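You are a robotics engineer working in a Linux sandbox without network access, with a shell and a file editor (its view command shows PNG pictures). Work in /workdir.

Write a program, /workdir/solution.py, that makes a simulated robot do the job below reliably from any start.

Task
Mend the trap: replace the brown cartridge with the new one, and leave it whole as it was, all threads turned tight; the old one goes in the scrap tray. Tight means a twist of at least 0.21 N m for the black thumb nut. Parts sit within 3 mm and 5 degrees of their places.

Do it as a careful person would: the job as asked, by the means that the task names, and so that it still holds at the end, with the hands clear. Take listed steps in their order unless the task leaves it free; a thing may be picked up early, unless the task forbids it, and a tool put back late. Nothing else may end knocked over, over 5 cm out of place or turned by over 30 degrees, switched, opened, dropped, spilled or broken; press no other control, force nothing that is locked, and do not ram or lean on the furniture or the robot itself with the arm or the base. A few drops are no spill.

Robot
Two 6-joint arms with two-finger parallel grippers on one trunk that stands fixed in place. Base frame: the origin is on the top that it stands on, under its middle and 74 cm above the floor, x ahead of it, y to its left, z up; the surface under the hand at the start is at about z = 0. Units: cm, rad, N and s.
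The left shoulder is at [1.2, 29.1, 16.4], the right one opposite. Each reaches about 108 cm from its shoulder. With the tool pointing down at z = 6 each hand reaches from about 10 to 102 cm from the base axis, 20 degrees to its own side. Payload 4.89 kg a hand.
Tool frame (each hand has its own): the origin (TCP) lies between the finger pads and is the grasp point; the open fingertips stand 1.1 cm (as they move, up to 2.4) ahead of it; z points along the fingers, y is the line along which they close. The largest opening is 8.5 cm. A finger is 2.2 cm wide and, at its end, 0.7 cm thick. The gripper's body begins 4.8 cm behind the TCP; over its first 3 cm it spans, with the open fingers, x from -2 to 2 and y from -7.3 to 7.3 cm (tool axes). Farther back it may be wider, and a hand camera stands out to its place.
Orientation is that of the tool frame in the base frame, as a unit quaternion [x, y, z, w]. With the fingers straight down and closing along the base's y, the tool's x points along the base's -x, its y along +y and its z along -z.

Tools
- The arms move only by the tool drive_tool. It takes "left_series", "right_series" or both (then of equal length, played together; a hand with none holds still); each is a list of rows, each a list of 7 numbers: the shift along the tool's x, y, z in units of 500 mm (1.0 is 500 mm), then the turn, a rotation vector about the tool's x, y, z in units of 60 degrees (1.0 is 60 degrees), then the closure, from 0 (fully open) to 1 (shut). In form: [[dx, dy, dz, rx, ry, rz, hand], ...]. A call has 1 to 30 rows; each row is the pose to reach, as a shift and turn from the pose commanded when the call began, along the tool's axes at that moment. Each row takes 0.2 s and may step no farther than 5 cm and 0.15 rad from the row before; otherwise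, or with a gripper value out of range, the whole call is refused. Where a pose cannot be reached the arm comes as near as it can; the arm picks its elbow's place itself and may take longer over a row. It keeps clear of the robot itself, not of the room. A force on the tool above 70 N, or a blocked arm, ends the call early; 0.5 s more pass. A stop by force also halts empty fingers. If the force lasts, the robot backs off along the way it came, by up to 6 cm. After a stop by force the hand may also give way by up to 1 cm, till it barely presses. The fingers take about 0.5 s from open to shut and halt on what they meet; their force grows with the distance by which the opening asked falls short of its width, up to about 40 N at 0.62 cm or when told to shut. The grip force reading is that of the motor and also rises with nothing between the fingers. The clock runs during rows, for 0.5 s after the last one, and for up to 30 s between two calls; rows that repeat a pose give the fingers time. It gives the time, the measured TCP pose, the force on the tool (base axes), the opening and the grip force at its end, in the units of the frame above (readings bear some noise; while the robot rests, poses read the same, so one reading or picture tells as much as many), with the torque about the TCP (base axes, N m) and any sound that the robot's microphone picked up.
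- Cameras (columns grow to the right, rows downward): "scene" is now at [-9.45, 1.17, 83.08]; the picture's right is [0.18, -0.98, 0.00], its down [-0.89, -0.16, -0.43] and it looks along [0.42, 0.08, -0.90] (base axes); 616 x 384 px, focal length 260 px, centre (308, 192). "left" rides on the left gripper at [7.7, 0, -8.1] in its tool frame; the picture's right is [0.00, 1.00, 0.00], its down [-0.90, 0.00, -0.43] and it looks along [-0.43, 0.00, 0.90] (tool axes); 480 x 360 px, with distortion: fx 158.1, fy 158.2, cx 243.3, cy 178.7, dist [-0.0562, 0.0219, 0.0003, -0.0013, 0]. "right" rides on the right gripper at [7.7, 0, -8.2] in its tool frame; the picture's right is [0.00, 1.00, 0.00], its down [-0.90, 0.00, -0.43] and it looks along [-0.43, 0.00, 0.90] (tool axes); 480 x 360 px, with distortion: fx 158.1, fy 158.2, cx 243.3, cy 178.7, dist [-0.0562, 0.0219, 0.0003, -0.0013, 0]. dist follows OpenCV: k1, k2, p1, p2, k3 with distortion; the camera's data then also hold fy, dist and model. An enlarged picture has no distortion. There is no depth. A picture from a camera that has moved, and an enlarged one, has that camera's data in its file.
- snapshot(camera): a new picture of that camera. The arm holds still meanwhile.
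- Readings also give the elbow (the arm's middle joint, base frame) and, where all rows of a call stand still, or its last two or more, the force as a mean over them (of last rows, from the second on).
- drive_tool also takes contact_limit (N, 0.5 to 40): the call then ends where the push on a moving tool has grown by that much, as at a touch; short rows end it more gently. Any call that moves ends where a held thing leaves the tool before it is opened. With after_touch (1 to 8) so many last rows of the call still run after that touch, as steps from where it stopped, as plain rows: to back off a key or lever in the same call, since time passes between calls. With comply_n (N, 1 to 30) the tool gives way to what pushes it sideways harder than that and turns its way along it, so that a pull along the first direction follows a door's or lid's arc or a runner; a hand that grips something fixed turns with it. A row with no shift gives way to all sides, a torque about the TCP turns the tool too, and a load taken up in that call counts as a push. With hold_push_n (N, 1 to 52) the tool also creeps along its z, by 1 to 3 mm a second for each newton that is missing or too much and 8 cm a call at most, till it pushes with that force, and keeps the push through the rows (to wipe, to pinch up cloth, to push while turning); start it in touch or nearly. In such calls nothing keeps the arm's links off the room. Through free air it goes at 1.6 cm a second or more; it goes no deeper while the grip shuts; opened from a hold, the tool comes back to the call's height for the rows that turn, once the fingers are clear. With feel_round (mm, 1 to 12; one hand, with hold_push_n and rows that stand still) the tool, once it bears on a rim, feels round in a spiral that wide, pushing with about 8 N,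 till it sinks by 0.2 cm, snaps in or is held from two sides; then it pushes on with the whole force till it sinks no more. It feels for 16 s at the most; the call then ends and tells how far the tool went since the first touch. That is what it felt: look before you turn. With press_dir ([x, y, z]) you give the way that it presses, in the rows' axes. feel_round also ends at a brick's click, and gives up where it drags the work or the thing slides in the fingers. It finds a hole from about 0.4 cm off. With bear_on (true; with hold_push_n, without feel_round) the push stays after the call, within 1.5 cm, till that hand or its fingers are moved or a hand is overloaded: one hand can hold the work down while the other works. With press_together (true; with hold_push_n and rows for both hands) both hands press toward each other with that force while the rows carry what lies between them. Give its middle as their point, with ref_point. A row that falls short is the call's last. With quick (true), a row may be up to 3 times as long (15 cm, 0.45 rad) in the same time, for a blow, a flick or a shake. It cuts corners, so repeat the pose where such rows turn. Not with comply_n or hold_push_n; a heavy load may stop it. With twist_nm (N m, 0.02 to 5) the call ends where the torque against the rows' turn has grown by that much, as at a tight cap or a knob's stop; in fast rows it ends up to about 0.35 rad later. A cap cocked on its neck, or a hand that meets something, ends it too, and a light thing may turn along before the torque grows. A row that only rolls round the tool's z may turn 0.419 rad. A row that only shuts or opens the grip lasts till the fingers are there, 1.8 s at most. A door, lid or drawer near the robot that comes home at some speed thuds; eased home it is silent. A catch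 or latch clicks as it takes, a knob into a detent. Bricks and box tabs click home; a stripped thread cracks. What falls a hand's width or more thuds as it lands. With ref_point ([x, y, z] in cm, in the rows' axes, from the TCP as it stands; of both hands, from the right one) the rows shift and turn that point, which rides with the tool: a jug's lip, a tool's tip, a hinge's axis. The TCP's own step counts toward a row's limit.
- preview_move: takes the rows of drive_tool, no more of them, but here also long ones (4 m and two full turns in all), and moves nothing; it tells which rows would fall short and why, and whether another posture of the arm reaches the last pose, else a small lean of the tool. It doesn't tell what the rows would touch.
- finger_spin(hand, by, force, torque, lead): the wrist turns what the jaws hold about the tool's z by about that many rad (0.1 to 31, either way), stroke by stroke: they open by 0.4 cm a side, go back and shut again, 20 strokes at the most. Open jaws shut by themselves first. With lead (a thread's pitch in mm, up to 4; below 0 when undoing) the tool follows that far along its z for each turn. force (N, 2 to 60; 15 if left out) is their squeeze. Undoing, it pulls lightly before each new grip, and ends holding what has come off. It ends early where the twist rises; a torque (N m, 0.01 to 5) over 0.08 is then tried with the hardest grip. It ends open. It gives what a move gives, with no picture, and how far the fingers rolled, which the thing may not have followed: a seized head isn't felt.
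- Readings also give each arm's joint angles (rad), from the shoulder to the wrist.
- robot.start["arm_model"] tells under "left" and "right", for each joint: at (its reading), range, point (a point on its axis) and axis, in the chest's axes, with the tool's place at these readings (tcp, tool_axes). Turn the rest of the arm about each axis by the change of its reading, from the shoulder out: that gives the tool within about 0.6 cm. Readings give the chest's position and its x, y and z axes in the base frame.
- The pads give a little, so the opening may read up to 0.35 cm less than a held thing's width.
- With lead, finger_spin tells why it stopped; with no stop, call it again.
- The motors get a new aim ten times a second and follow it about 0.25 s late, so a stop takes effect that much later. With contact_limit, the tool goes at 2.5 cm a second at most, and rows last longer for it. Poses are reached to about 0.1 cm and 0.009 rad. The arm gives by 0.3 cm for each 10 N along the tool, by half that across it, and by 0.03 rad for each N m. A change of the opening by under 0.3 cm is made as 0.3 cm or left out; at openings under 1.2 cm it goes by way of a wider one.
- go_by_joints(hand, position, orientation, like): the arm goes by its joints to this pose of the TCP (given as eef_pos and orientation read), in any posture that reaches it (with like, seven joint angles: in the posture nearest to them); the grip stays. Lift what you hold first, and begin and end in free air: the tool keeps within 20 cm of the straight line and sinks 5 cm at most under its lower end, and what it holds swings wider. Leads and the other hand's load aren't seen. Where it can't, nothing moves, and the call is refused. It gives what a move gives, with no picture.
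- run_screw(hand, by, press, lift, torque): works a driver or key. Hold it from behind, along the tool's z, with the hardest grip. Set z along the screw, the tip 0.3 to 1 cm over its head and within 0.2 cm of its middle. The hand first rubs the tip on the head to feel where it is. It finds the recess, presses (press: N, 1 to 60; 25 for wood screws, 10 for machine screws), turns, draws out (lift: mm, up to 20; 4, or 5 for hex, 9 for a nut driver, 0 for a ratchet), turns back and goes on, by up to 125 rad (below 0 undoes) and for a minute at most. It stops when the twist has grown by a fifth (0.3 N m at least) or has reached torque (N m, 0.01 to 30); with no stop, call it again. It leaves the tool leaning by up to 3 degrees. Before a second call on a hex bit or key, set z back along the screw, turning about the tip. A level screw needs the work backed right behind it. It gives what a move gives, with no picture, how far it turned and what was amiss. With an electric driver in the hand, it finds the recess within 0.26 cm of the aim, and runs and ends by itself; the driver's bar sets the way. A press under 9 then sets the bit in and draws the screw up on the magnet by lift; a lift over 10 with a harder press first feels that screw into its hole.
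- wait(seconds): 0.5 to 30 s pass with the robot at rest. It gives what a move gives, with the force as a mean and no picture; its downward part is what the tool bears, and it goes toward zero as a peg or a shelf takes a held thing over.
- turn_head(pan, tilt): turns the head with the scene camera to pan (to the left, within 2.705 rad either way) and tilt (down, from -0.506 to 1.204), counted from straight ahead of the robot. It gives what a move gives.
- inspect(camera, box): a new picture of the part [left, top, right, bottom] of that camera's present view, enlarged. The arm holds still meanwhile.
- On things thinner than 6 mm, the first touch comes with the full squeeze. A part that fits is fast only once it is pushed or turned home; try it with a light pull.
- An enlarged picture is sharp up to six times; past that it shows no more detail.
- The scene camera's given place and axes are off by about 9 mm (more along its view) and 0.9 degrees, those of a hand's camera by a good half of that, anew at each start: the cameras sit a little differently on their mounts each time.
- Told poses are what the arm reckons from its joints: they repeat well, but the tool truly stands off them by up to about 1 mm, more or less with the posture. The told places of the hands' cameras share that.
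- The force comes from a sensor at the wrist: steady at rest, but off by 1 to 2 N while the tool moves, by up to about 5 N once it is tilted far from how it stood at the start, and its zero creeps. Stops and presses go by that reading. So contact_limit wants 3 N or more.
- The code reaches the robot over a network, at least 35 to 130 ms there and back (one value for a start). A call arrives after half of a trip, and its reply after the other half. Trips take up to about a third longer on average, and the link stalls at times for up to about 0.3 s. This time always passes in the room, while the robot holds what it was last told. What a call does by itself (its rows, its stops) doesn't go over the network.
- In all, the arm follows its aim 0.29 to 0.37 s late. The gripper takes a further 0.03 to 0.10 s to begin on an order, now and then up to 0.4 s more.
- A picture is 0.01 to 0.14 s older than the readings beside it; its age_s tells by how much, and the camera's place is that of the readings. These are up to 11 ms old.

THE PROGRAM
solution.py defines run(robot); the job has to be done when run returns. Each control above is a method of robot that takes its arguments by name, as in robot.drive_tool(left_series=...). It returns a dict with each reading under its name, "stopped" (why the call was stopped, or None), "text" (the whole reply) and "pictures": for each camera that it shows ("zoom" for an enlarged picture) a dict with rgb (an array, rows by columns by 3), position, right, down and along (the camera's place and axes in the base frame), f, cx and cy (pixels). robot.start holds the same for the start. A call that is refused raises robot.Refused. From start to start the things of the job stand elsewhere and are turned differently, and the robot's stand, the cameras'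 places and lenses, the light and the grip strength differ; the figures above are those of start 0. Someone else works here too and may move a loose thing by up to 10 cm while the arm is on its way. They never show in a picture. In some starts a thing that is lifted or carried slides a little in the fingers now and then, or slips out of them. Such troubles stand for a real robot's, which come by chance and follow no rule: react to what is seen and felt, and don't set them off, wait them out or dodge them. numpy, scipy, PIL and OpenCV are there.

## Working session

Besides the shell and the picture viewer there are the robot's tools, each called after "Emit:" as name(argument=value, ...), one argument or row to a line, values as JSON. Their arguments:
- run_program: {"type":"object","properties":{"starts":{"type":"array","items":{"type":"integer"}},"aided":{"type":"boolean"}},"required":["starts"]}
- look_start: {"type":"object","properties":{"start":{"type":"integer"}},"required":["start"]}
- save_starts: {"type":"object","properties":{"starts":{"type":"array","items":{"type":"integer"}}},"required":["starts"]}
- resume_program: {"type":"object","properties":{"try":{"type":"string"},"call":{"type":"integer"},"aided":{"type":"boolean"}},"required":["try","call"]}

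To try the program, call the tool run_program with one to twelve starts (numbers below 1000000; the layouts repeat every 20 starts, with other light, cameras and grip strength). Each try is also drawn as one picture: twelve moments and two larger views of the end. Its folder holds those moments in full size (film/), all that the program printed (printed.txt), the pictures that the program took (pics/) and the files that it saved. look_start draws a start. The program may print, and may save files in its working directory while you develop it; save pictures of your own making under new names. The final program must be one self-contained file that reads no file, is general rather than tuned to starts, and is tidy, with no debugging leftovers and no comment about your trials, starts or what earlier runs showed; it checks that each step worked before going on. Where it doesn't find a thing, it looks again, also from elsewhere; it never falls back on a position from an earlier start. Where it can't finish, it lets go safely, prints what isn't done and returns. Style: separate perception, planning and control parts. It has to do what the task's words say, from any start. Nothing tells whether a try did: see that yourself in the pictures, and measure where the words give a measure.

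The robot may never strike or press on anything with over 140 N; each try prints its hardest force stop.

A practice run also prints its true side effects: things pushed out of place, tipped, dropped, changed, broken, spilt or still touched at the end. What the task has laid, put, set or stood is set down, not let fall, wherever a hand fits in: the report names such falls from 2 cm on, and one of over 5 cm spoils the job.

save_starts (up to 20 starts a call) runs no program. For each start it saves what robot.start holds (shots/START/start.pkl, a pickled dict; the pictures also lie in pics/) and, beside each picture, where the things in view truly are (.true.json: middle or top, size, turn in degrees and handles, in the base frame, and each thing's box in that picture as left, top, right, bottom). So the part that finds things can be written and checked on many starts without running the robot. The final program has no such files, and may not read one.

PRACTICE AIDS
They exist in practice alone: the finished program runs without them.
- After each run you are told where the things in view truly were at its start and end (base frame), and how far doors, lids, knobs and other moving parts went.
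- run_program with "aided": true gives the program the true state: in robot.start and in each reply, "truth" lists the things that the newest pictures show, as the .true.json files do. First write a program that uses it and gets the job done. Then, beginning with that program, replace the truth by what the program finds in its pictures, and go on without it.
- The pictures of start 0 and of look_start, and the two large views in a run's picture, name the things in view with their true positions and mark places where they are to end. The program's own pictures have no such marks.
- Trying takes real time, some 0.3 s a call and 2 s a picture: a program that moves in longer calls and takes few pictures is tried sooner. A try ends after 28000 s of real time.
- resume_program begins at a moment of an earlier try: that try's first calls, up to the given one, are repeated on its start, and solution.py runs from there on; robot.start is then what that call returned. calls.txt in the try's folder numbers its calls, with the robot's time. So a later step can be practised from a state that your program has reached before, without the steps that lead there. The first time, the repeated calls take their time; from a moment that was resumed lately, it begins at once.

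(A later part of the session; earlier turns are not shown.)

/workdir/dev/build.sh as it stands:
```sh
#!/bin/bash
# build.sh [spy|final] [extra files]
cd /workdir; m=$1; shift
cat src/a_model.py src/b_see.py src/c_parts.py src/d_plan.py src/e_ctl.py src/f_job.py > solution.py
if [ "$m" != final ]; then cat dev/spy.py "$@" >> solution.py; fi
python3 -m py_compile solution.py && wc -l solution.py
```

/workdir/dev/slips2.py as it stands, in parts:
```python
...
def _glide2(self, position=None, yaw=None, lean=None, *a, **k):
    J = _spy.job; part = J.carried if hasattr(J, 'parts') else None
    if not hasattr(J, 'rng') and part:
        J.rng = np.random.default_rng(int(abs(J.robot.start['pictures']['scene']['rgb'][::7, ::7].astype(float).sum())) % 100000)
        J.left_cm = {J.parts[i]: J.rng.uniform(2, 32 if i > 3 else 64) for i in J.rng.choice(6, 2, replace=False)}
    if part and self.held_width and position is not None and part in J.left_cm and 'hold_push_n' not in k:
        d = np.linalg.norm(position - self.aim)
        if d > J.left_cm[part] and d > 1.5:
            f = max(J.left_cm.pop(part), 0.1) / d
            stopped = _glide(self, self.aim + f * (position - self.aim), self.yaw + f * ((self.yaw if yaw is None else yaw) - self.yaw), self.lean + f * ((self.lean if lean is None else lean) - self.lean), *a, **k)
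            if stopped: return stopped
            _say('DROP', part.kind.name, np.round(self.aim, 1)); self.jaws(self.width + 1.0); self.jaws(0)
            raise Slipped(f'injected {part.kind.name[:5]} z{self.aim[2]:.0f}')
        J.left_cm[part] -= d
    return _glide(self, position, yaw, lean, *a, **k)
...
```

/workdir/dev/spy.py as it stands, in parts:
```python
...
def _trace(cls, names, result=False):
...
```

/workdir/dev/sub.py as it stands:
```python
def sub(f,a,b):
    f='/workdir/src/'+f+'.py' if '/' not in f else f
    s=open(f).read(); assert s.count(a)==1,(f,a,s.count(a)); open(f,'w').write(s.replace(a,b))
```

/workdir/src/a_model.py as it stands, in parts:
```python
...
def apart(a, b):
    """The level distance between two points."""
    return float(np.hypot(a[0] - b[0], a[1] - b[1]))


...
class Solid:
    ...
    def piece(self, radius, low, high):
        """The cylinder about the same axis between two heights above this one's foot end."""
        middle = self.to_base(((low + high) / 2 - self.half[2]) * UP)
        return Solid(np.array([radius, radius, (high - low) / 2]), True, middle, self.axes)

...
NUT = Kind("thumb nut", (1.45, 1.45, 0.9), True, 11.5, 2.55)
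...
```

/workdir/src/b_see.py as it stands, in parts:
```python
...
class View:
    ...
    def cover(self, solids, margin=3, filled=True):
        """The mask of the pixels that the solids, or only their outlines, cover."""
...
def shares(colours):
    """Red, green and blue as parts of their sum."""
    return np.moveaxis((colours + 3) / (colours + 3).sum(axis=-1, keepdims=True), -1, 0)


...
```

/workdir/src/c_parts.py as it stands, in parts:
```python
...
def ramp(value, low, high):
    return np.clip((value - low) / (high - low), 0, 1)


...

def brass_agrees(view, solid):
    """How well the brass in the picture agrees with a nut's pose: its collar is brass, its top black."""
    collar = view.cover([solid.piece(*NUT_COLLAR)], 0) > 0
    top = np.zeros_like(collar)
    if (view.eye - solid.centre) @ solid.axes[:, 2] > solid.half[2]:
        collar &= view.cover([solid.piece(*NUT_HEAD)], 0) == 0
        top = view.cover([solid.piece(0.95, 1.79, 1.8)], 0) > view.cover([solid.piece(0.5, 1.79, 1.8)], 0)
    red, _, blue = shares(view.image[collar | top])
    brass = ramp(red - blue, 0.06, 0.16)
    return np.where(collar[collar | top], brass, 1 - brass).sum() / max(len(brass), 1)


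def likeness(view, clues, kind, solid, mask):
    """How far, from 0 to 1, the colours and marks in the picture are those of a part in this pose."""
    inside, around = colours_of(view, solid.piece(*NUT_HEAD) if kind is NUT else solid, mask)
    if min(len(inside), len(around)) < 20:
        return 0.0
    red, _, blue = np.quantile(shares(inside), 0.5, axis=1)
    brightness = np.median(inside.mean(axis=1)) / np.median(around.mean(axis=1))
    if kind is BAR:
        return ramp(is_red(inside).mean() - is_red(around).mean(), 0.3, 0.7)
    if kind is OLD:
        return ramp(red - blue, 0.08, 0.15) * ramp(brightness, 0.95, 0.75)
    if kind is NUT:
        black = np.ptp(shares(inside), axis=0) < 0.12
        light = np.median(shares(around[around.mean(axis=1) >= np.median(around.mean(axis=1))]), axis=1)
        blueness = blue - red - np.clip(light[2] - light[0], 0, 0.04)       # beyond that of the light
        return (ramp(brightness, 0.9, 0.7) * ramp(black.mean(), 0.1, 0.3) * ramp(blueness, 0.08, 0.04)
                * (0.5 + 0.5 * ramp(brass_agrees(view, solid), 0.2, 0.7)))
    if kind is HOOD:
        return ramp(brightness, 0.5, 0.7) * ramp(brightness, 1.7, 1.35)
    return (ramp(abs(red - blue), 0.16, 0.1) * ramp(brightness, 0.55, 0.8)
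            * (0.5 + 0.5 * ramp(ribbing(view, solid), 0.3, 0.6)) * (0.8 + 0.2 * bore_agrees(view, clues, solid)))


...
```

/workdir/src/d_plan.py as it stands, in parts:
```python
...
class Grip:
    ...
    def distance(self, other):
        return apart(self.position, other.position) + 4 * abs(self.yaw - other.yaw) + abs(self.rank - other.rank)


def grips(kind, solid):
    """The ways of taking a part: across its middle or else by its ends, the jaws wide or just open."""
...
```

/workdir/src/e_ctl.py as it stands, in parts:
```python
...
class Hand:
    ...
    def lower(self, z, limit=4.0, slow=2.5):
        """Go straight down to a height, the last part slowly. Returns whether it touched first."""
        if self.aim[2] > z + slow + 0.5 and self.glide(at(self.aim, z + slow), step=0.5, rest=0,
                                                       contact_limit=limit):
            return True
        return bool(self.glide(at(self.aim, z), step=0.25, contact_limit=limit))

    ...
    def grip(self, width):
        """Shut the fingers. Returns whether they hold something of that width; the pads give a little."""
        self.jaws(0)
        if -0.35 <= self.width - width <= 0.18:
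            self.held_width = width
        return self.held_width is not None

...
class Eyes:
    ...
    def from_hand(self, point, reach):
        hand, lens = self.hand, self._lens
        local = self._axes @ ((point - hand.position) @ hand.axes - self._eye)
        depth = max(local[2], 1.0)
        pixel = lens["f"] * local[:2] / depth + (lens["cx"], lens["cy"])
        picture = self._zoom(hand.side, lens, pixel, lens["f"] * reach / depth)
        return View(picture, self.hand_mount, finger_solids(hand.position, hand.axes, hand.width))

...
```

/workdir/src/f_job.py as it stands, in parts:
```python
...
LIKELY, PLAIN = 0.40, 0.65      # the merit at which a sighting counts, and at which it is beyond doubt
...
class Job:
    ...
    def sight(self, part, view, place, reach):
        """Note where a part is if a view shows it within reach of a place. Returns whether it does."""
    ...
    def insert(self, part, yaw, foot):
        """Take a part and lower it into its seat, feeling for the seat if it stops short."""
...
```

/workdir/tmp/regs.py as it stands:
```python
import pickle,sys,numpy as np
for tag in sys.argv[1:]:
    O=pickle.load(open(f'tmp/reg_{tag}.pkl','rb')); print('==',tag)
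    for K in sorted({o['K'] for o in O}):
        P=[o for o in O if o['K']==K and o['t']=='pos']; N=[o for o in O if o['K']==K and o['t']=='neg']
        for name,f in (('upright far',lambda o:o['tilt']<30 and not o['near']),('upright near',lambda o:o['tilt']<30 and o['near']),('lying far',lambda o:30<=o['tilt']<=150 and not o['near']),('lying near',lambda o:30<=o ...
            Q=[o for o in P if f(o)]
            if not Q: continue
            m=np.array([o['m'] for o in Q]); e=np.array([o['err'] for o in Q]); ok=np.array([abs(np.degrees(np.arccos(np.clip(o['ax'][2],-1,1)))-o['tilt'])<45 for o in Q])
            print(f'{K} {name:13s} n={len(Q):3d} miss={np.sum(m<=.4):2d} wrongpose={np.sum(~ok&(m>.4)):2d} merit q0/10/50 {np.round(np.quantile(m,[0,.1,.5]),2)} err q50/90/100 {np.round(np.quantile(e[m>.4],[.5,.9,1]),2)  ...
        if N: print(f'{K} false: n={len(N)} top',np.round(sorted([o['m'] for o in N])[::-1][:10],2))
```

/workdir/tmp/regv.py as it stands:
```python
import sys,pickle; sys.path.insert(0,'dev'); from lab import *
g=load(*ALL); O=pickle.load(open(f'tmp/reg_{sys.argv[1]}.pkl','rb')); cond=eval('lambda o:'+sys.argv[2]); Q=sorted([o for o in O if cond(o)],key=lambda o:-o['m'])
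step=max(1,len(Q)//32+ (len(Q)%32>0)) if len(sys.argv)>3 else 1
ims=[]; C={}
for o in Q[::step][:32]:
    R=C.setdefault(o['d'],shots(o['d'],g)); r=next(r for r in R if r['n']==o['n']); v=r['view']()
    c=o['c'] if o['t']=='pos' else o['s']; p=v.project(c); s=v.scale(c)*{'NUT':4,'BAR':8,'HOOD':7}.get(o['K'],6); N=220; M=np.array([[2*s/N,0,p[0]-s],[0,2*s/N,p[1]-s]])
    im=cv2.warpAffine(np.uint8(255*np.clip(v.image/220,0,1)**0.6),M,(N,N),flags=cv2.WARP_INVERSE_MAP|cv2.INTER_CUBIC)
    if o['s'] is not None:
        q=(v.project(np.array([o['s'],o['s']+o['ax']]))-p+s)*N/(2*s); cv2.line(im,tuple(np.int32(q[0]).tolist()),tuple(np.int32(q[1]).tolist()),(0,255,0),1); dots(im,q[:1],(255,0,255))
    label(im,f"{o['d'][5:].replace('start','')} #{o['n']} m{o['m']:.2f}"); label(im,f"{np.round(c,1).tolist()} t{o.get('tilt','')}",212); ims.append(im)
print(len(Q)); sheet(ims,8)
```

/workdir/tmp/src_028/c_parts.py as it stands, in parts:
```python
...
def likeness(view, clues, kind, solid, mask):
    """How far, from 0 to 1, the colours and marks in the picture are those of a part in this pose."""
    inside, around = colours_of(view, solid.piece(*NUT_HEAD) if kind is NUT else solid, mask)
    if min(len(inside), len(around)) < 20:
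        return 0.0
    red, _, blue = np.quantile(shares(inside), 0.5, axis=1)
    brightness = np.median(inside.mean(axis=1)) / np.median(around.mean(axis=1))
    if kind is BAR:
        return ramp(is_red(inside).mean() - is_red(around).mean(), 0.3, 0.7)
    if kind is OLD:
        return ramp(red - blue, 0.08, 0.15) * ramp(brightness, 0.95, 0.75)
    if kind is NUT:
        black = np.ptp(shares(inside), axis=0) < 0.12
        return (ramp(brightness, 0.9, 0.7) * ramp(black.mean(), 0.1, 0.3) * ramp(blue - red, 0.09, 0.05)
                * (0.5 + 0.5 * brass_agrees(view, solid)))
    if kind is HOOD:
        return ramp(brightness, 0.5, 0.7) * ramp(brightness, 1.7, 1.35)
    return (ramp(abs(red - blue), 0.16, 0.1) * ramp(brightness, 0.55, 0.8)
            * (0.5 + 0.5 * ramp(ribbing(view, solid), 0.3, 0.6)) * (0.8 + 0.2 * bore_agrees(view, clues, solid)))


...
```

View /workdir/tmp/a.png

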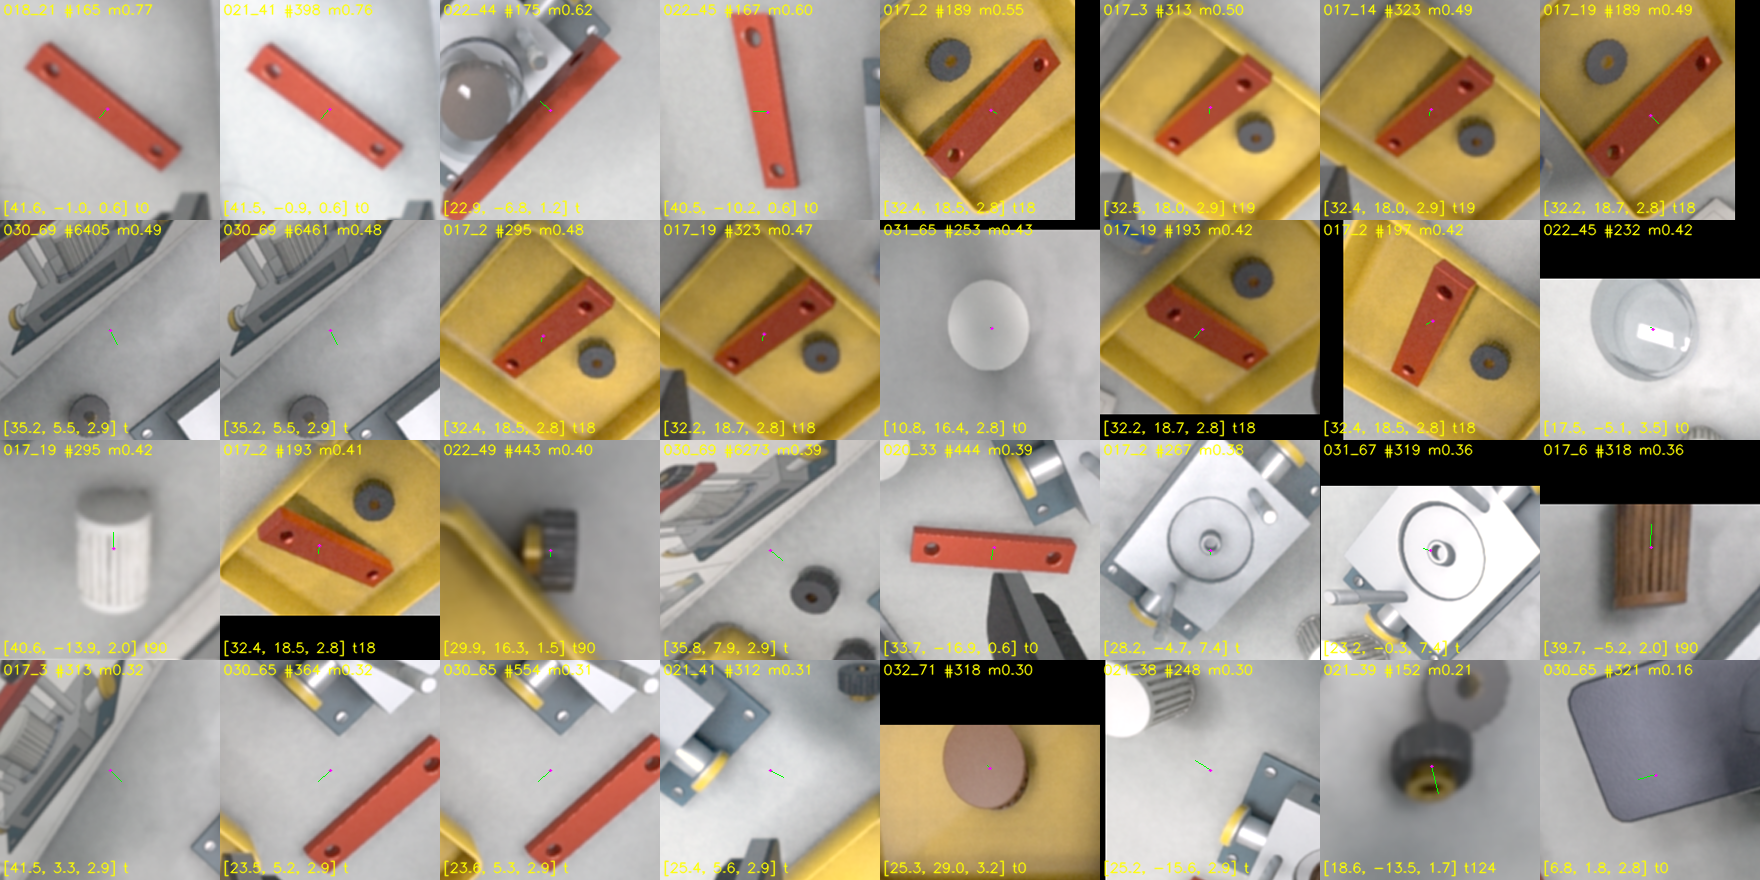

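```bash
cd /workdir && python3 - <<'E'
import sys; sys.path.insert(0,'dev')
from sub import sub
sub('c_parts','''    fits = np.einsum("spk,pk->s", values[..., :3], weights) / (1 - np.minimum(values[..., 3].mean(axis=1), 0.3))
''','''    fits = np.einsum("spk,pk->s", values[..., :3], weights)
    if kind is NUT:     # it is so small that much of its outline may be blanked out
        fits /= 1 - np.minimum(values[..., 3].mean(axis=1), 0.4)
''')
sub('c_parts','''    """How well the brass in the picture agrees with a nut's pose: its collar is brass, its top black."""
    collar = view.cover([solid.piece(*NUT_COLLAR)], 0) > 0
    top = np.zeros_like(collar)
    if (view.eye - solid.centre) @ solid.axes[:, 2] > solid.half[2]:
        collar &= view.cover([solid.piece(*NUT_HEAD)], 0) == 0
        top = view.cover([solid.piece(0.95, 1.79, 1.8)], 0) > view.cover([solid.piece(0.5, 1.79, 1.8)], 0)
    red, _, blue = shares(view.image[collar | top])
    brass = ramp(red - blue, 0.06, 0.16)
    return np.where(collar[collar | top], brass, 1 - brass).sum() / max(len(brass), 1)
''','''    """How well the brass in the picture agrees with a nut's pose: its collar is brass, its head black."""
    def shape(radius, low, high, grown=0.0):
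        return view.cover([solid.piece(radius + grown, low - grown, high + grown)], 0) > 0

    collar, head = shape(*NUT_COLLAR), shape(*NUT_HEAD, -0.15) & ~shape(*NUT_MOUTH, 0.15)
    if (view.eye - solid.centre) @ solid.axes[:, 2] > solid.half[2]:
        collar &= ~shape(*NUT_HEAD)
    else:
        head &= ~shape(*NUT_COLLAR, 0.2)
    stray, found = (ramp(red - blue, 0.06, 0.16).sum() for red, _, blue
                    in (shares(view.image[head]), shares(view.image[collar])))
    return 1 - (stray + collar.sum() - found) / max(collar.sum(), 0.2 * head.sum(), 1)
''')
sub('a_model','''NUT_HEAD, NUT_COLLAR = (1.45, 0.55, 1.8), (0.9, 0.0, 0.55)    # radius, from and to which height
''','''# Pieces of a nut, each as its radius and from and to which height it reaches
NUT_HEAD, NUT_COLLAR, NUT_MOUTH = (1.45, 0.55, 1.8), (0.9, 0.0, 0.55), (0.4, 1.79, 1.8)
''')
E
python3 tmp/r86.py | cut -c1-100 | head -30; cat tmp/reg.log
```

```text
[ 0.0254529   0.18633295 -0.76317218 -0.00142568 -0.00135012 -0.00104283] Trap(place=array([28.46994
381 [22.32 -6.02  1.45] [ 0.99 -0.15  0.  ] fit 0.85 like 1.00 366 349 br 0.35 brass 0.75 [0.33 0.33
381 [22.86 -6.12  1.45] [-0.99  0.16  0.  ] fit 0.76 like 0.50 366 352 br 0.35 brass 0.00 [0.33 0.33
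381 [22.75 -6.07  0.9 ] [0. 0. 1.] fit 0.53 like 0.56 582 332 br 0.38 brass 0.26 [0.33 0.33 0.34]
381 [22.73 -5.98  0.9 ] [ 0. -0. -1.] fit 0.54 like 0.50 572 323 br 0.38 brass -0.01 [0.33 0.33 0.34
387 [22.88 -6.12  0.9 ] [0. 0. 1.] fit 0.52 like 0.50 945 579 br 0.43 brass -0.20 [0.32 0.34 0.35]
387 [22.75 -6.12  1.45] [-0.98  0.19  0.  ] fit 0.71 like 0.50 697 538 br 0.45 brass -0.23 [0.32 0.3
387 [22.24 -6.03  1.45] [ 0.98 -0.17  0.  ] fit 0.57 like 1.00 712 551 br 0.44 brass 0.79 [0.32 0.33
387 [23.05 -6.03  0.9 ] [ 0. -0. -1.] fit 0.50 like 0.50 920 587 br 0.43 brass -0.21 [0.32 0.34 0.35
390 [22.65 -6.07  1.45] [-0.97  0.24  0.  ] fit 0.48 like 0.50 7477 7241 br 0.52 brass -0.57 [0.34 0
390 [22.32 -6.01  1.45] [ 0.99 -0.13  0.  ] fit 0.40 like 1.00 7459 7226 br 0.53 brass 0.92 [0.33 0.
390 [22.83 -6.14  0.9 ] [ 0. -0. -1.] fit 0.40 like 0.50 8468 6270 br 0.53 brass -0.04 [0.34 0.34 0.
390 [22.56 -6.07  0.9 ] [0. 0. 1.] fit 0.41 like 0.50 9089 6438 br 0.52 brass -0.86 [0.34 0.34 0.33]
398 [22.83 -6.12  1.45] [-0.98  0.18  0.  ] fit 0.80 like 0.50 374 281 br 0.36 brass 0.00 [0.32 0.33
398 [22.3  -6.03  1.45] [ 0.98 -0.18  0.  ] fit 0.82 like 1.00 378 283 br 0.36 brass 0.72 [0.32 0.33
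398 [22.65 -6.07  0.9 ] [0. 0. 1.] fit 0.53 like 0.70 475 297 br 0.36 brass 0.40 [0.33 0.33 0.34]
398 [22.52 -5.98  0.9 ] [ 0. -0. -1.] fit 0.56 like 0.50 472 300 br 0.37 brass 0.05 [0.33 0.33 0.34]
404 [22.78 -6.1   1.45] [-0.99  0.15  0.  ] fit 0.72 like 0.50 706 546 br 0.44 brass -0.08 [0.32 0.3
404 [22.25 -6.03  1.45] [ 0.99 -0.15  0.  ] fit 0.52 like 1.00 699 541 br 0.44 brass 0.76 [0.32 0.34
404 [22.92 -6.05  0.9 ] [0. 0. 1.] fit 0.49 like 0.50 946 589 br 0.42 brass -0.20 [0.32 0.34 0.35]
404 [23.08 -6.05  0.9 ] [ 0. -0. -1.] fit 0.47 like 0.50 912 585 br 0.43 brass -0.19 [0.32 0.34 0.35
407 [22.67 -5.95  1.45] [-1.    0.07  0.  ] fit 0.51 like 0.50 7328 7216 br 0.51 brass -0.55 [0.34 0
407 [22.31 -5.98  1.45] [ 0.99 -0.1   0.  ] fit 0.43 like 1.00 7340 7175 br 0.53 brass 0.91 [0.33 0.
407 [22.83 -6.17  0.9 ] [ 0. -0. -1.] fit 0.37 like 0.50 8360 6254 br 0.54 brass -0.06 [0.34 0.34 0.
407 [22.84 -6.15  0.9 ] [0. 0. 1.] fit 0.36 like 0.50 8820 6369 br 0.53 brass -0.81 [0.33 0.34 0.33]
491 [22.7  -6.06  1.45] [-0.97  0.22  0.  ] fit 0.49 like 0.50 7333 7182 br 0.50 brass -0.57 [0.34 0
491 [22.32 -5.98  1.45] [ 0.99 -0.13  0.  ] fit 0.38 like 1.00 7336 7179 br 0.52 brass 0.90 [0.33 0.
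491 [22.9 -6.2  0.9] [ 0. -0. -1.] fit 0.38 like 0.50 8253 6218 br 0.52 brass -0.09 [0.34 0.34 0.33]
491 [22.82 -6.12  0.9 ] [0. 0. 1.] fit 0.37 like 0.50 8808 6355 br 0.52 brass -0.88 [0.33 0.34 0.33]
94 runs 2966 cases 1228 s
```

```bash
cd /workdir && python3 tmp/regs.py oldall | grep -v inverted; timeout 560 python3 tmp/reg.py src n4 NUT && python3 tmp/regs.py n4
```

```text
== oldall
BAR upright far   n= 35 miss= 0 wrongpose= 2 merit q0/10/50 [0.41 0.47 0.73] err q50/90/100 [0.11 1.04 1.63]
BAR upright near  n=135 miss= 1 wrongpose= 3 merit q0/10/50 [0.39 0.68 0.76] err q50/90/100 [0.07 0.14 0.43]
BAR lying far     n=  2 miss= 0 wrongpose= 0 merit q0/10/50 [0.63 0.63 0.64] err q50/90/100 [0.22 0.26 0.27]
BAR lying near    n=  5 miss= 0 wrongpose= 0 merit q0/10/50 [0.68 0.68 0.7 ] err q50/90/100 [0.07 0.1  0.1 ]
BAR false: n=330 top [0. 0. 0. 0. 0. 0. 0. 0. 0. 0.]
HOOD upright far   n= 23 miss= 0 wrongpose= 0 merit q0/10/50 [0.49 0.51 0.62] err q50/90/100 [0.07 0.13 0.14]
HOOD upright near  n=158 miss= 0 wrongpose= 0 merit q0/10/50 [0.42 0.51 0.62] err q50/90/100 [0.07 0.12 0.18]
HOOD lying far     n= 47 miss= 0 wrongpose= 0 merit q0/10/50 [0.56 0.6  0.73] err q50/90/100 [0.08 0.2  0.24]
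HOOD lying near    n=  7 miss= 0 wrongpose= 0 merit q0/10/50 [0.63 0.64 0.73] err q50/90/100 [0.08 0.13 0.13]
HOOD false: n=288 top [0.47 0.44 0.38 0.38 0.32 0.3  0.24 0.23 0.23 0.23]
NEW upright far   n=134 miss= 0 wrongpose= 0 merit q0/10/50 [0.49 0.67 0.75] err q50/90/100 [0.09 0.16 0.22]
NEW upright near  n=130 miss= 0 wrongpose= 0 merit q0/10/50 [0.44 0.62 0.73] err q50/90/100 [0.11 0.18 0.23]
NEW lying far     n= 45 miss= 0 wrongpose= 0 merit q0/10/50 [0.42 0.53 0.62] err q50/90/100 [0.09 0.15 0.21]
NEW lying near    n= 23 miss= 0 wrongpose= 0 merit q0/10/50 [0.48 0.55 0.64] err q50/90/100 [0.07 0.12 0.13]
NEW false: n=275 top [0.19 0.18 0.16 0.16 0.16 0.16 0.15 0.15 0.15 0.15]
OLD upright far   n= 18 miss= 0 wrongpose= 0 merit q0/10/50 [0.61 0.66 0.74] err q50/90/100 [0.11 0.13 0.16]
OLD lying far     n= 47 miss= 0 wrongpose= 0 merit q0/10/50 [0.48 0.51 0.58] err q50/90/100 [0.11 0.2  0.28]
OLD lying near    n= 30 miss= 1 wrongpose= 0 merit q0/10/50 [0.36 0.5  0.57] err q50/90/100 [0.07 0.09 0.2 ]
OLD false: n=289 top [0. 0. 0. 0. 0. 0. 0. 0. 0. 0.]
94 runs 846 cases 227 s
== n4
NUT upright far   n=165 miss= 2 wrongpose= 0 merit q0/10/50 [0.39 0.65 0.82] err q50/90/100 [0.08 0.15 0.22]
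NUT upright near  n= 36 miss= 0 wrongpose= 0 merit q0/10/50 [0.61 0.72 0.83] err q50/90/100 [0.09 0.14 0.15]
NUT lying far     n= 54 miss= 9 wrongpose= 0 merit q0/10/50 [0.   0.34 0.69] err q50/90/100 [0.08 0.12 0.15]
NUT lying near    n= 13 miss= 0 wrongpose= 0 merit q0/10/50 [0.45 0.51 0.7 ] err q50/90/100 [0.12 0.15 0.16]
NUT inverted      n= 40 miss= 0 wrongpose= 0 merit q0/10/50 [0.57 0.69 0.75] err q50/90/100 [0.06 0.11 0.17]
NUT false: n=538 top [0.32 0.31 0.31 0.3  0.3  0.29 0.29 0.29 0.29 0.29]
```

```bash
cd /workdir && python3 tmp/regv.py n4 "(o['t']=='pos' and o['m']<0.56 and o['s'] is not None) or (o['t']=='neg' and o['m']>0.295)"
```

```text
25
```

View /workdir/tmp/a.png

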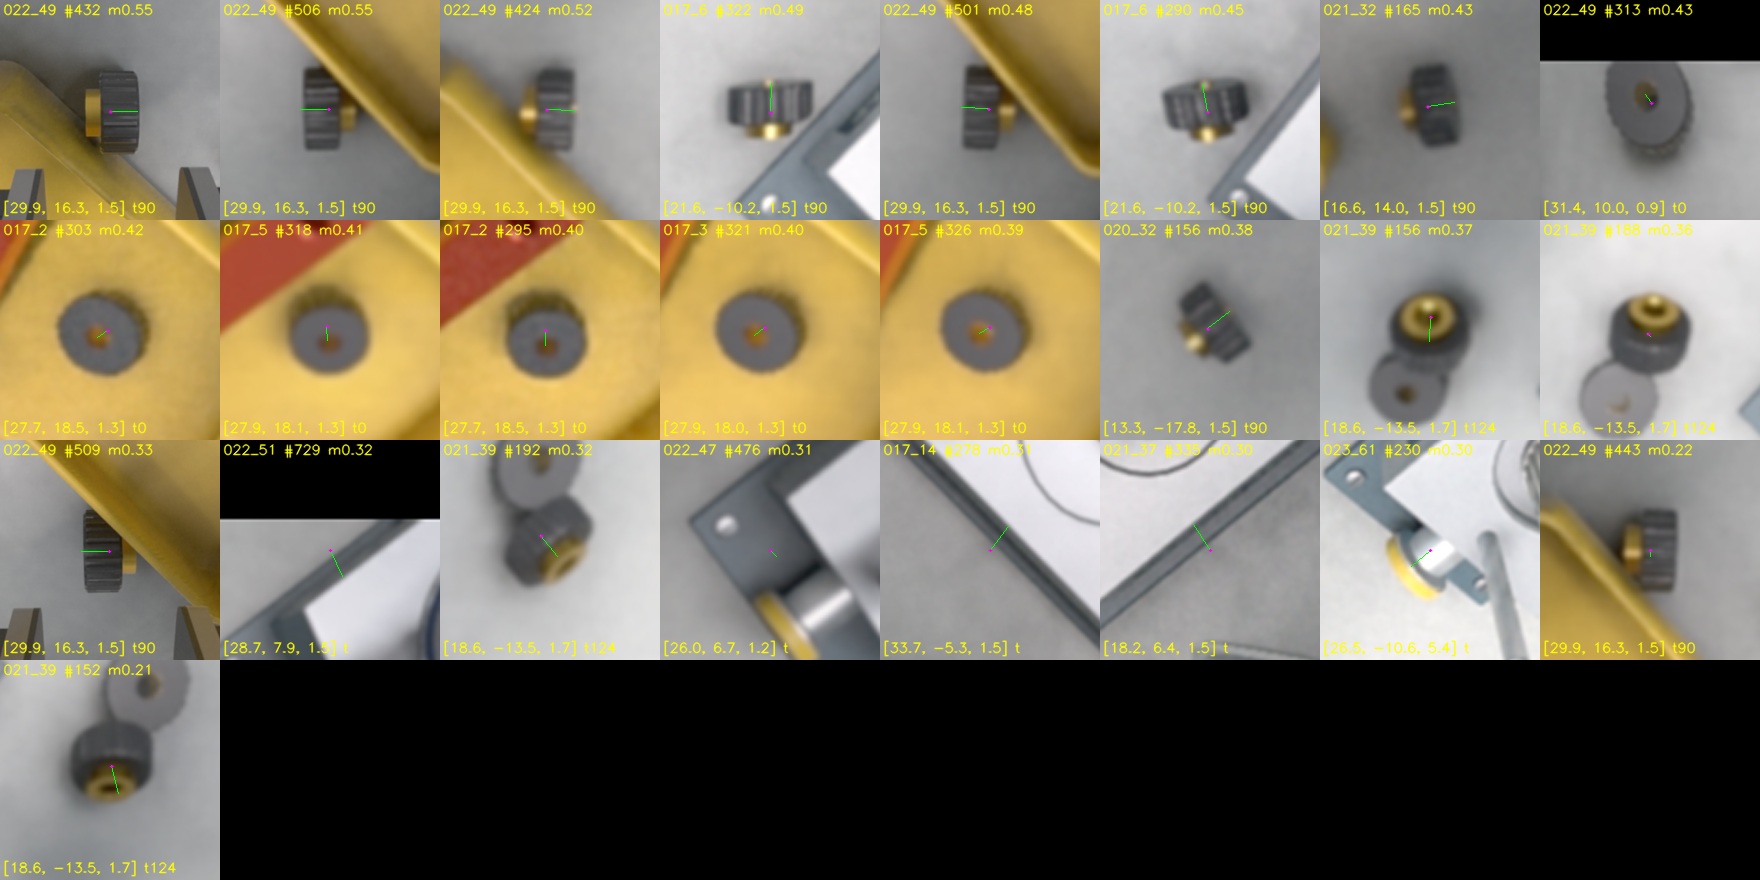

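```bash
cd /workdir && python3 - <<'E'
import sys,re; sys.path.insert(0,'dev')
from sub import sub
s=open('src/c_parts.py').read()
a=s.index('def brass_agrees'); b=s.index('def likeness')
s=s[:a]+'''def brass_agrees(view, solid):
    """How well the brass in the picture agrees with a nut's pose: its collar is brass and its top
    black. So are its sides, but these count for little, since they may mirror something yellow."""
    def shape(radius, low, high, grown=0.0):
        return view.cover([solid.piece(radius + grown, low - grown, high + grown)], 0) > 0

    def brass(region):
        red, _, blue = shares(view.image[region])
        return ramp(red - blue, 0.06, 0.16).sum()

    collar, mouth = shape(*NUT_COLLAR), shape(*NUT_MOUTH)
    top, sides = np.zeros_like(mouth), shape(*NUT_HEAD, -0.2) & ~mouth
    if (view.eye - solid.centre) @ solid.axes[:, 2] > solid.half[2]:
        collar, top = collar & ~shape(*NUT_HEAD), shape(*NUT_TOP) & ~mouth
    else:
        sides &= ~shape(*NUT_COLLAR, 0.2)
    agreed = (brass(collar) + top.sum() - brass(top)) / max(collar.sum() + top.sum(), 1)
    return ramp(agreed, 0.2, 0.7) * (1 - 0.4 * ramp(brass(sides) / max(sides.sum(), 1), 0.05, 0.15))


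'''+s[b:]
open('src/c_parts.py','w').write(s)
sub('c_parts','ramp(brass_agrees(view, solid), 0.2, 0.7)))','brass_agrees(view, solid)))')
sub('a_model','''NUT_HEAD, NUT_COLLAR, NUT_MOUTH = (1.45, 0.55, 1.8), (0.9, 0.0, 0.55), (0.4, 1.79, 1.8)
''','''NUT_HEAD, NUT_COLLAR = (1.45, 0.55, 1.8), (0.9, 0.0, 0.55)
NUT_TOP, NUT_MOUTH = (0.95, 1.79, 1.8), (0.5, 1.79, 1.8)
''')
E
python3 tmp/r86.py | cut -c1-66 | head -22;  timeout 560 python3 tmp/reg.py src n5 NUT && python3 tmp/regs.py n5; python3 tmp/regv.py n5 "(o['t']=='pos' and o['m']<0.56 and o['s'] is not None) or (o['t']=='neg' and o['m']>0.295)"
```

```text
[ 0.0254529   0.18633295 -0.76317218 -0.00142568 -0.00135012 -0.00
381 [22.32 -6.02  1.45] [ 0.99 -0.15  0.  ] fit 0.85 like 1.00 366
381 [22.86 -6.12  1.45] [-0.99  0.16  0.  ] fit 0.76 like 0.50 366
381 [22.75 -6.07  0.9 ] [0. 0. 1.] fit 0.53 like 0.83 582 332 br 0
381 [22.73 -5.98  0.9 ] [ 0. -0. -1.] fit 0.54 like 0.50 572 323 b
387 [22.88 -6.12  0.9 ] [0. 0. 1.] fit 0.52 like 0.80 945 579 br 0
387 [22.75 -6.12  1.45] [-0.98  0.19  0.  ] fit 0.71 like 0.50 697
387 [22.24 -6.03  1.45] [ 0.98 -0.17  0.  ] fit 0.57 like 1.00 712
387 [23.05 -6.03  0.9 ] [ 0. -0. -1.] fit 0.50 like 0.50 920 587 b
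390 [22.65 -6.07  1.45] [-0.97  0.24  0.  ] fit 0.48 like 0.50 747
390 [22.32 -6.01  1.45] [ 0.99 -0.13  0.  ] fit 0.40 like 1.00 745
390 [22.83 -6.14  0.9 ] [ 0. -0. -1.] fit 0.40 like 0.54 8468 6270
390 [22.56 -6.07  0.9 ] [0. 0. 1.] fit 0.41 like 0.77 9089 6438 br
398 [22.83 -6.12  1.45] [-0.98  0.18  0.  ] fit 0.80 like 0.50 374
398 [22.3  -6.03  1.45] [ 0.98 -0.18  0.  ] fit 0.82 like 1.00 378
398 [22.65 -6.07  0.9 ] [0. 0. 1.] fit 0.53 like 0.89 475 297 br 0
398 [22.52 -5.98  0.9 ] [ 0. -0. -1.] fit 0.56 like 0.50 472 300 b
404 [22.78 -6.1   1.45] [-0.99  0.15  0.  ] fit 0.72 like 0.50 706
404 [22.25 -6.03  1.45] [ 0.99 -0.15  0.  ] fit 0.52 like 1.00 699
404 [22.92 -6.05  0.9 ] [0. 0. 1.] fit 0.49 like 0.80 946 589 br 0
404 [23.08 -6.05  0.9 ] [ 0. -0. -1.] fit 0.47 like 0.50 912 585 b
407 [22.67 -5.95  1.45] [-1.    0.07  0.  ] fit 0.51 like 0.50 732
94 runs 846 cases 271 s
== n5
NUT upright far   n=165 miss= 0 wrongpose= 0 merit q0/10/50 [0.43 0.66 0.82] err q50/90/100 [0.08 0.15 0.22]
NUT upright near  n= 36 miss= 0 wrongpose= 0 merit q0/10/50 [0.61 0.72 0.83] err q50/90/100 [0.09 0.14 0.15]
NUT lying far     n= 54 miss= 5 wrongpose= 1 merit q0/10/50 [0.   0.47 0.69] err q50/90/100 [0.08 0.12 0.21]
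NUT lying near    n= 13 miss= 0 wrongpose= 0 merit q0/10/50 [0.61 0.64 0.72] err q50/90/100 [0.12 0.15 0.16]
NUT inverted      n= 40 miss= 0 wrongpose= 0 merit q0/10/50 [0.57 0.69 0.75] err q50/90/100 [0.06 0.11 0.17]
NUT false: n=538 top [0.32 0.31 0.31 0.3  0.3  0.29 0.29 0.29 0.29 0.29]
16
```

```bash
cd /workdir && python3 - <<'E'
import sys,re; sys.path.insert(0,'dev')
from sub import sub
sub('f_job','''            if hand.lower(part.solid.top + 6.0, slow=0):
                self.failed_grips.append(grip)
            elif (self.sight(part, self.eyes.from_hand(part.place, max(kind.half) + 3.0), part.place, 1.5)
                  or sum(apart(part.place, doubt) < 0.8 for doubt in self.doubted) >= 2):
                exact = min(grips(kind, part.solid), key=grip.distance)
                if exact.distance(grip) < 1.5 and abs(exact.opening - grip.opening) < 0.1:
                    return exact
            else:
                self.doubted.append(part.place)
                if not seen:
                    return None
        return None
''','''            if hand.lower(part.solid.top + 6.0, slow=0):
                self.failed_grips.append(grip)
            elif self.confirm(part) or self.doubtful(part.place):
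                exact = min(grips(kind, part.solid), key=grip.distance)
                if exact.distance(grip) < 1.5 and abs(exact.opening - grip.opening) < 0.1:
                    return exact
            elif not seen:
                return None
        return None
''')
sub('f_job','''        if merit > LIKELY:
            part.solid, part.place = solid, solid.centre
        return merit > LIKELY
''','''        found = merit > PLAIN or (merit > LIKELY and not self.doubtful(solid.centre))
        if found:
            part.solid, part.place = solid, solid.centre
        return found

    def confirm(self, part):
        """Look from close by whether a part is where it was sighted."""
        found = self.sight(part, self.eyes.from_hand(part.place, max(part.kind.half) + 3.0), part.place, 1.5)
        if not found:
            self.doubted.append(part.place)
        return found

    def doubtful(self, place):
        return sum(apart(place, other) < 1.0 for other in self.doubted) >= 3
''')
E
grep -n "doubt" src/f_job.py; cat dev/topple.py; cat dev/zones.py | head -50; cat dev/slips.py
```

```text
10:LIKELY, PLAIN = 0.40, 0.65      # the merit at which a sighting counts, and at which it is beyond doubt
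54:        self.doubted = []       # places where a part was sighted but did not show from close by
158:        found = merit > PLAIN or (merit > LIKELY and not self.doubtful(solid.centre))
167:            self.doubted.append(part.place)
170:    def doubtful(self, place):
171:        return sum(apart(place, other) < 1.0 for other in self.doubted) >= 3
339:            elif self.confirm(part) or self.doubtful(part.place):
374:        self.failed_grips, self.doubted = [], []

def _topple(self):
    h = self.hand; rng = np.random.default_rng(int(abs(self.new.solid.centre[0]) * 10))
    def drop(part):
        self.take(part); spot, yaw = self.parking_spot(part)
        for spot, yaw in islice(parking_spots(self.room(part).including([self.tray]), [], HOOD, self.trap.place), 60):
            if h.reaches([(at(h.aim, 23), h.yaw, 0), (at(spot, 23), yaw, 0), (at(spot, 23), yaw, 1.3), (at(spot, 16), yaw, 1.3)]) and self.room(part).clearance(at(spot, 16), yaw, 7, 1.3)[0] > 1: break
        else: return self.set_down(spot, yaw)
        self.travel(spot, yaw, 23); h.move(None, None, 1.3); h.lower(16, slow=0); h.jaws(8.5); self.carried = None; h.rest(); h.move(at(h.aim, 24)); h.move(None, None, 0.0)
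        self.eyes.from_hand(at(spot, 2), 17)
        key = {NUT: 'nut', BAR: 'bar', HOOD: 'hood', OLD: 'old', NEW: 'new'}[part.kind]
        T = sorted([x for x in _spy.truth if _NAMES[x['name']] == key], key=lambda x: apart(x['centre'], spot))
        if T:
            c = np.array(T[0]['centre']); part.solid = drum(3.5, 0, 5, c)
            for y in (self.easy_yaw - 1.5, self.easy_yaw, self.easy_yaw + 1.5):
                if self.can_go(at(c, 14), y): self.travel(c, y, OVERVIEW); self.eyes.from_hand(c, 14); last = y
            h.jaws(part.kind.opening); h.lower(c[2] + 10.0, slow=0); self.eyes.from_hand(c, max(part.kind.half) + 3); self.rise(OVERVIEW)
    self.refresh = lambda view: None
    for part in (self.nuts[0], self.nuts[1], self.bar, self.hood, self.old, self.new):
        try:
            if part is self.nuts[1] or part is self.bar: self.take(part); self.set_down(at(self.tray.centre + (4.5 * (part is self.bar) - 2.5, -1, 0), 3.0), np.pi / 2)
            else: drop(part)
        except Setback: pass
        if self.carried: h.jaws(8.5); self.carried = None
    for look in self.views_round(self.trap.place): pass
_steps = Job.steps
Job.steps = lambda self: [("survey", self.survey), ("topple", lambda: _topple(self))] if int(round(self.robot.start["right_eef_pos"][0] * 100)) % 2 else _steps(self)

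_trace(Job, ['bring_nearer'], True)
_steps = Job.steps
def _zone_steps(self):
    rng = np.random.default_rng(int(abs(self.hand.position[0] * 1000)) + 1); hand = self.hand
    def plant(part):
        room = self.room(part); geo = Room(room.corner, room.heights * 0).including(self.solids(part) + [self.tray])
        self.travel(self.trap.place, self.easy_yaw, OVERVIEW)
        way = lambda g, p: [(hand.aim, g.yaw, 0.0)] + [(q, g.yaw, g.lean) for q in [hand.aim, *np.linspace(at(p, OVERVIEW), p, 5)]]
        tries = 0
        for _ in range(400):
            side = rng.choice(['left', 'right', 'trunk'], p=[0.5, 0.3, 0.2]); c = dict(left=LEFT_SHOULDER, right=RIGHT_SHOULDER, trunk=np.zeros(3))[side]
            r, a = dict(left=((15, 19), (-1.4, -0.3)), right=((10, 16), (0.4, 1.5)), trunk=((5.5 + part.kind.half[1], 6.5 + part.kind.half[1]), (-0.5, 0.5)))[side]
            p = at(c, 0) + rng.uniform(*r) * spin(rng.uniform(*a))[:, 0]
            s = part.solid.moved(at(p - part.solid.centre, 0))
            if (room if side == 'right' else geo).gap(s.corners(), 0.0).min() < 0.7 or min(apart(q, c) for q in s.corners()) < (5.2 if side == 'trunk' else 9.8): continue
            tries += 1
            if tries > 8: return
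            if side != 'trunk' and self.choose(part, grips(part.kind, s)) is not None: continue
            base = room if side == 'right' else geo.including([drum(9.0 if side == 'left' else 5.0, 0, 24, c)])
            for grip in ranked_grips(room, leant_grips(room, part.kind, part.solid), [], 0.0, None):
                spot = grip.position + s.centre - part.solid.centre
                if (grip.rank < 1 and room.clearance(grip.position, grip.yaw, grip.opening, grip.lean)[0] > 0.7 and base.clearance(spot, grip.yaw, grip.opening, grip.lean)[0] > 0.5
                        and base.lets_lean(spot, grip.yaw, grip.lean) and hand.reaches(way(grip, spot)) and hand.reaches(way(grip, grip.position))):
                    _say('PLANT', part.kind.name, side, np.round(p, 1)); old = part.solid
                    hand.jaws(grip.opening); hand.move(None, grip.yaw); hand.move(lean=grip.lean); self.pick(part, part.solid, grip.position); self.rise(OVERVIEW)
                    hand.move(at(self.trap.place, OVERVIEW)); hand.move(at(spot, OVERVIEW)); hand.lower(spot[2] - 1); hand.jaws(grip.opening); part.forget(p); self.straighten(OVERVIEW)
                    part.solid = s.moved(at((old.centre - s.centre) * min(1, 8 / apart(s.centre, old.centre)), 0)); part.place = part.solid.centre
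                    return p
    def test(part):
        self.attempt(lambda: self.lay_aside(part))
        p = plant(part)
        if p is None: print(part.kind.name[-3:], 'no plant'); return
        n = len(_setbacks)
        r = self.attempt(lambda: (self.take_upright(part), self.set_down(*self.parking_spot(part))))
        print(part.kind.name[-3:], np.round(p[:2]).tolist(), r or 'ok', len(_setbacks) - n); _say('RESULT', r)
    parts = [self.nuts[0], self.bar, self.hood, self.new]; rng.shuffle(parts)
    return _steps(self)[:6] + [('t', lambda part=part: test(part)) for part in parts]
Job.steps = _zone_steps

_dropped = []; _travel = Job.travel
def _travel2(self, *a, **k):
    part, h = self.carried, self.hand
    if not hasattr(self, 'rng'):
        self.rng = np.random.default_rng(int(abs(self.robot.start['pictures']['scene']['rgb'][::7, ::7].astype(float).sum())) % 100000)
        self.victims = [self.parts[i] for i in self.rng.choice(6, _DROPS, replace=False, p=_ODDS)]
    if part in self.victims and part not in _dropped and not part.lean:
        _dropped.append(part); self.rise(OVERVIEW)
        room = self.room(part).including([self.tray]); lean = self.rng.choice([0.8, 1.0, 1.2]); z = 9.0 if part.kind is not BAR else 11.0
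        held = part.kind.standing((0, 0), -z)
        spot = next((s for s in islice(parking_spots(room, [], part.kind, held, lean, self.trap.place), 60) if self.can_go(*s, 1.0, [(*s, lean)])), None)
        if spot:
            _say('DROP', part.kind.name, lean, spot)
            _travel(self, spot[0], spot[1], OVERVIEW); h.move(lean=lean); h.lower(z, slow=0); h.jaws(8.5); h.move(at(h.aim, 15)); h.move(lean=0.0); h.jaws(0)
            raise Slipped('injected')
    return _travel(self, *a, **k)
Job.travel = _travel2
_DROPS, _ODDS = 4, [0.2, 0.2, 0.1, 0.2, 0.1, 0.2]
```

```bash
cd /workdir && sed -e 's/J.rng.choice(6, 2, replace=False)/J.rng.choice(6, 3, replace=False, p=[.25, .25, .12, .14, .08, .16])/' dev/slips2.py > dev/slips3.py && cat >> dev/slips3.py <<'E'
_steps = Job.steps
Job.steps = lambda self: _steps(self)[:-2]
_trace(Job, ['confirm', 'bring_nearer'], True)
E
dev/build.sh spy dev/slips3.py
```

```text
2042 solution.py
```

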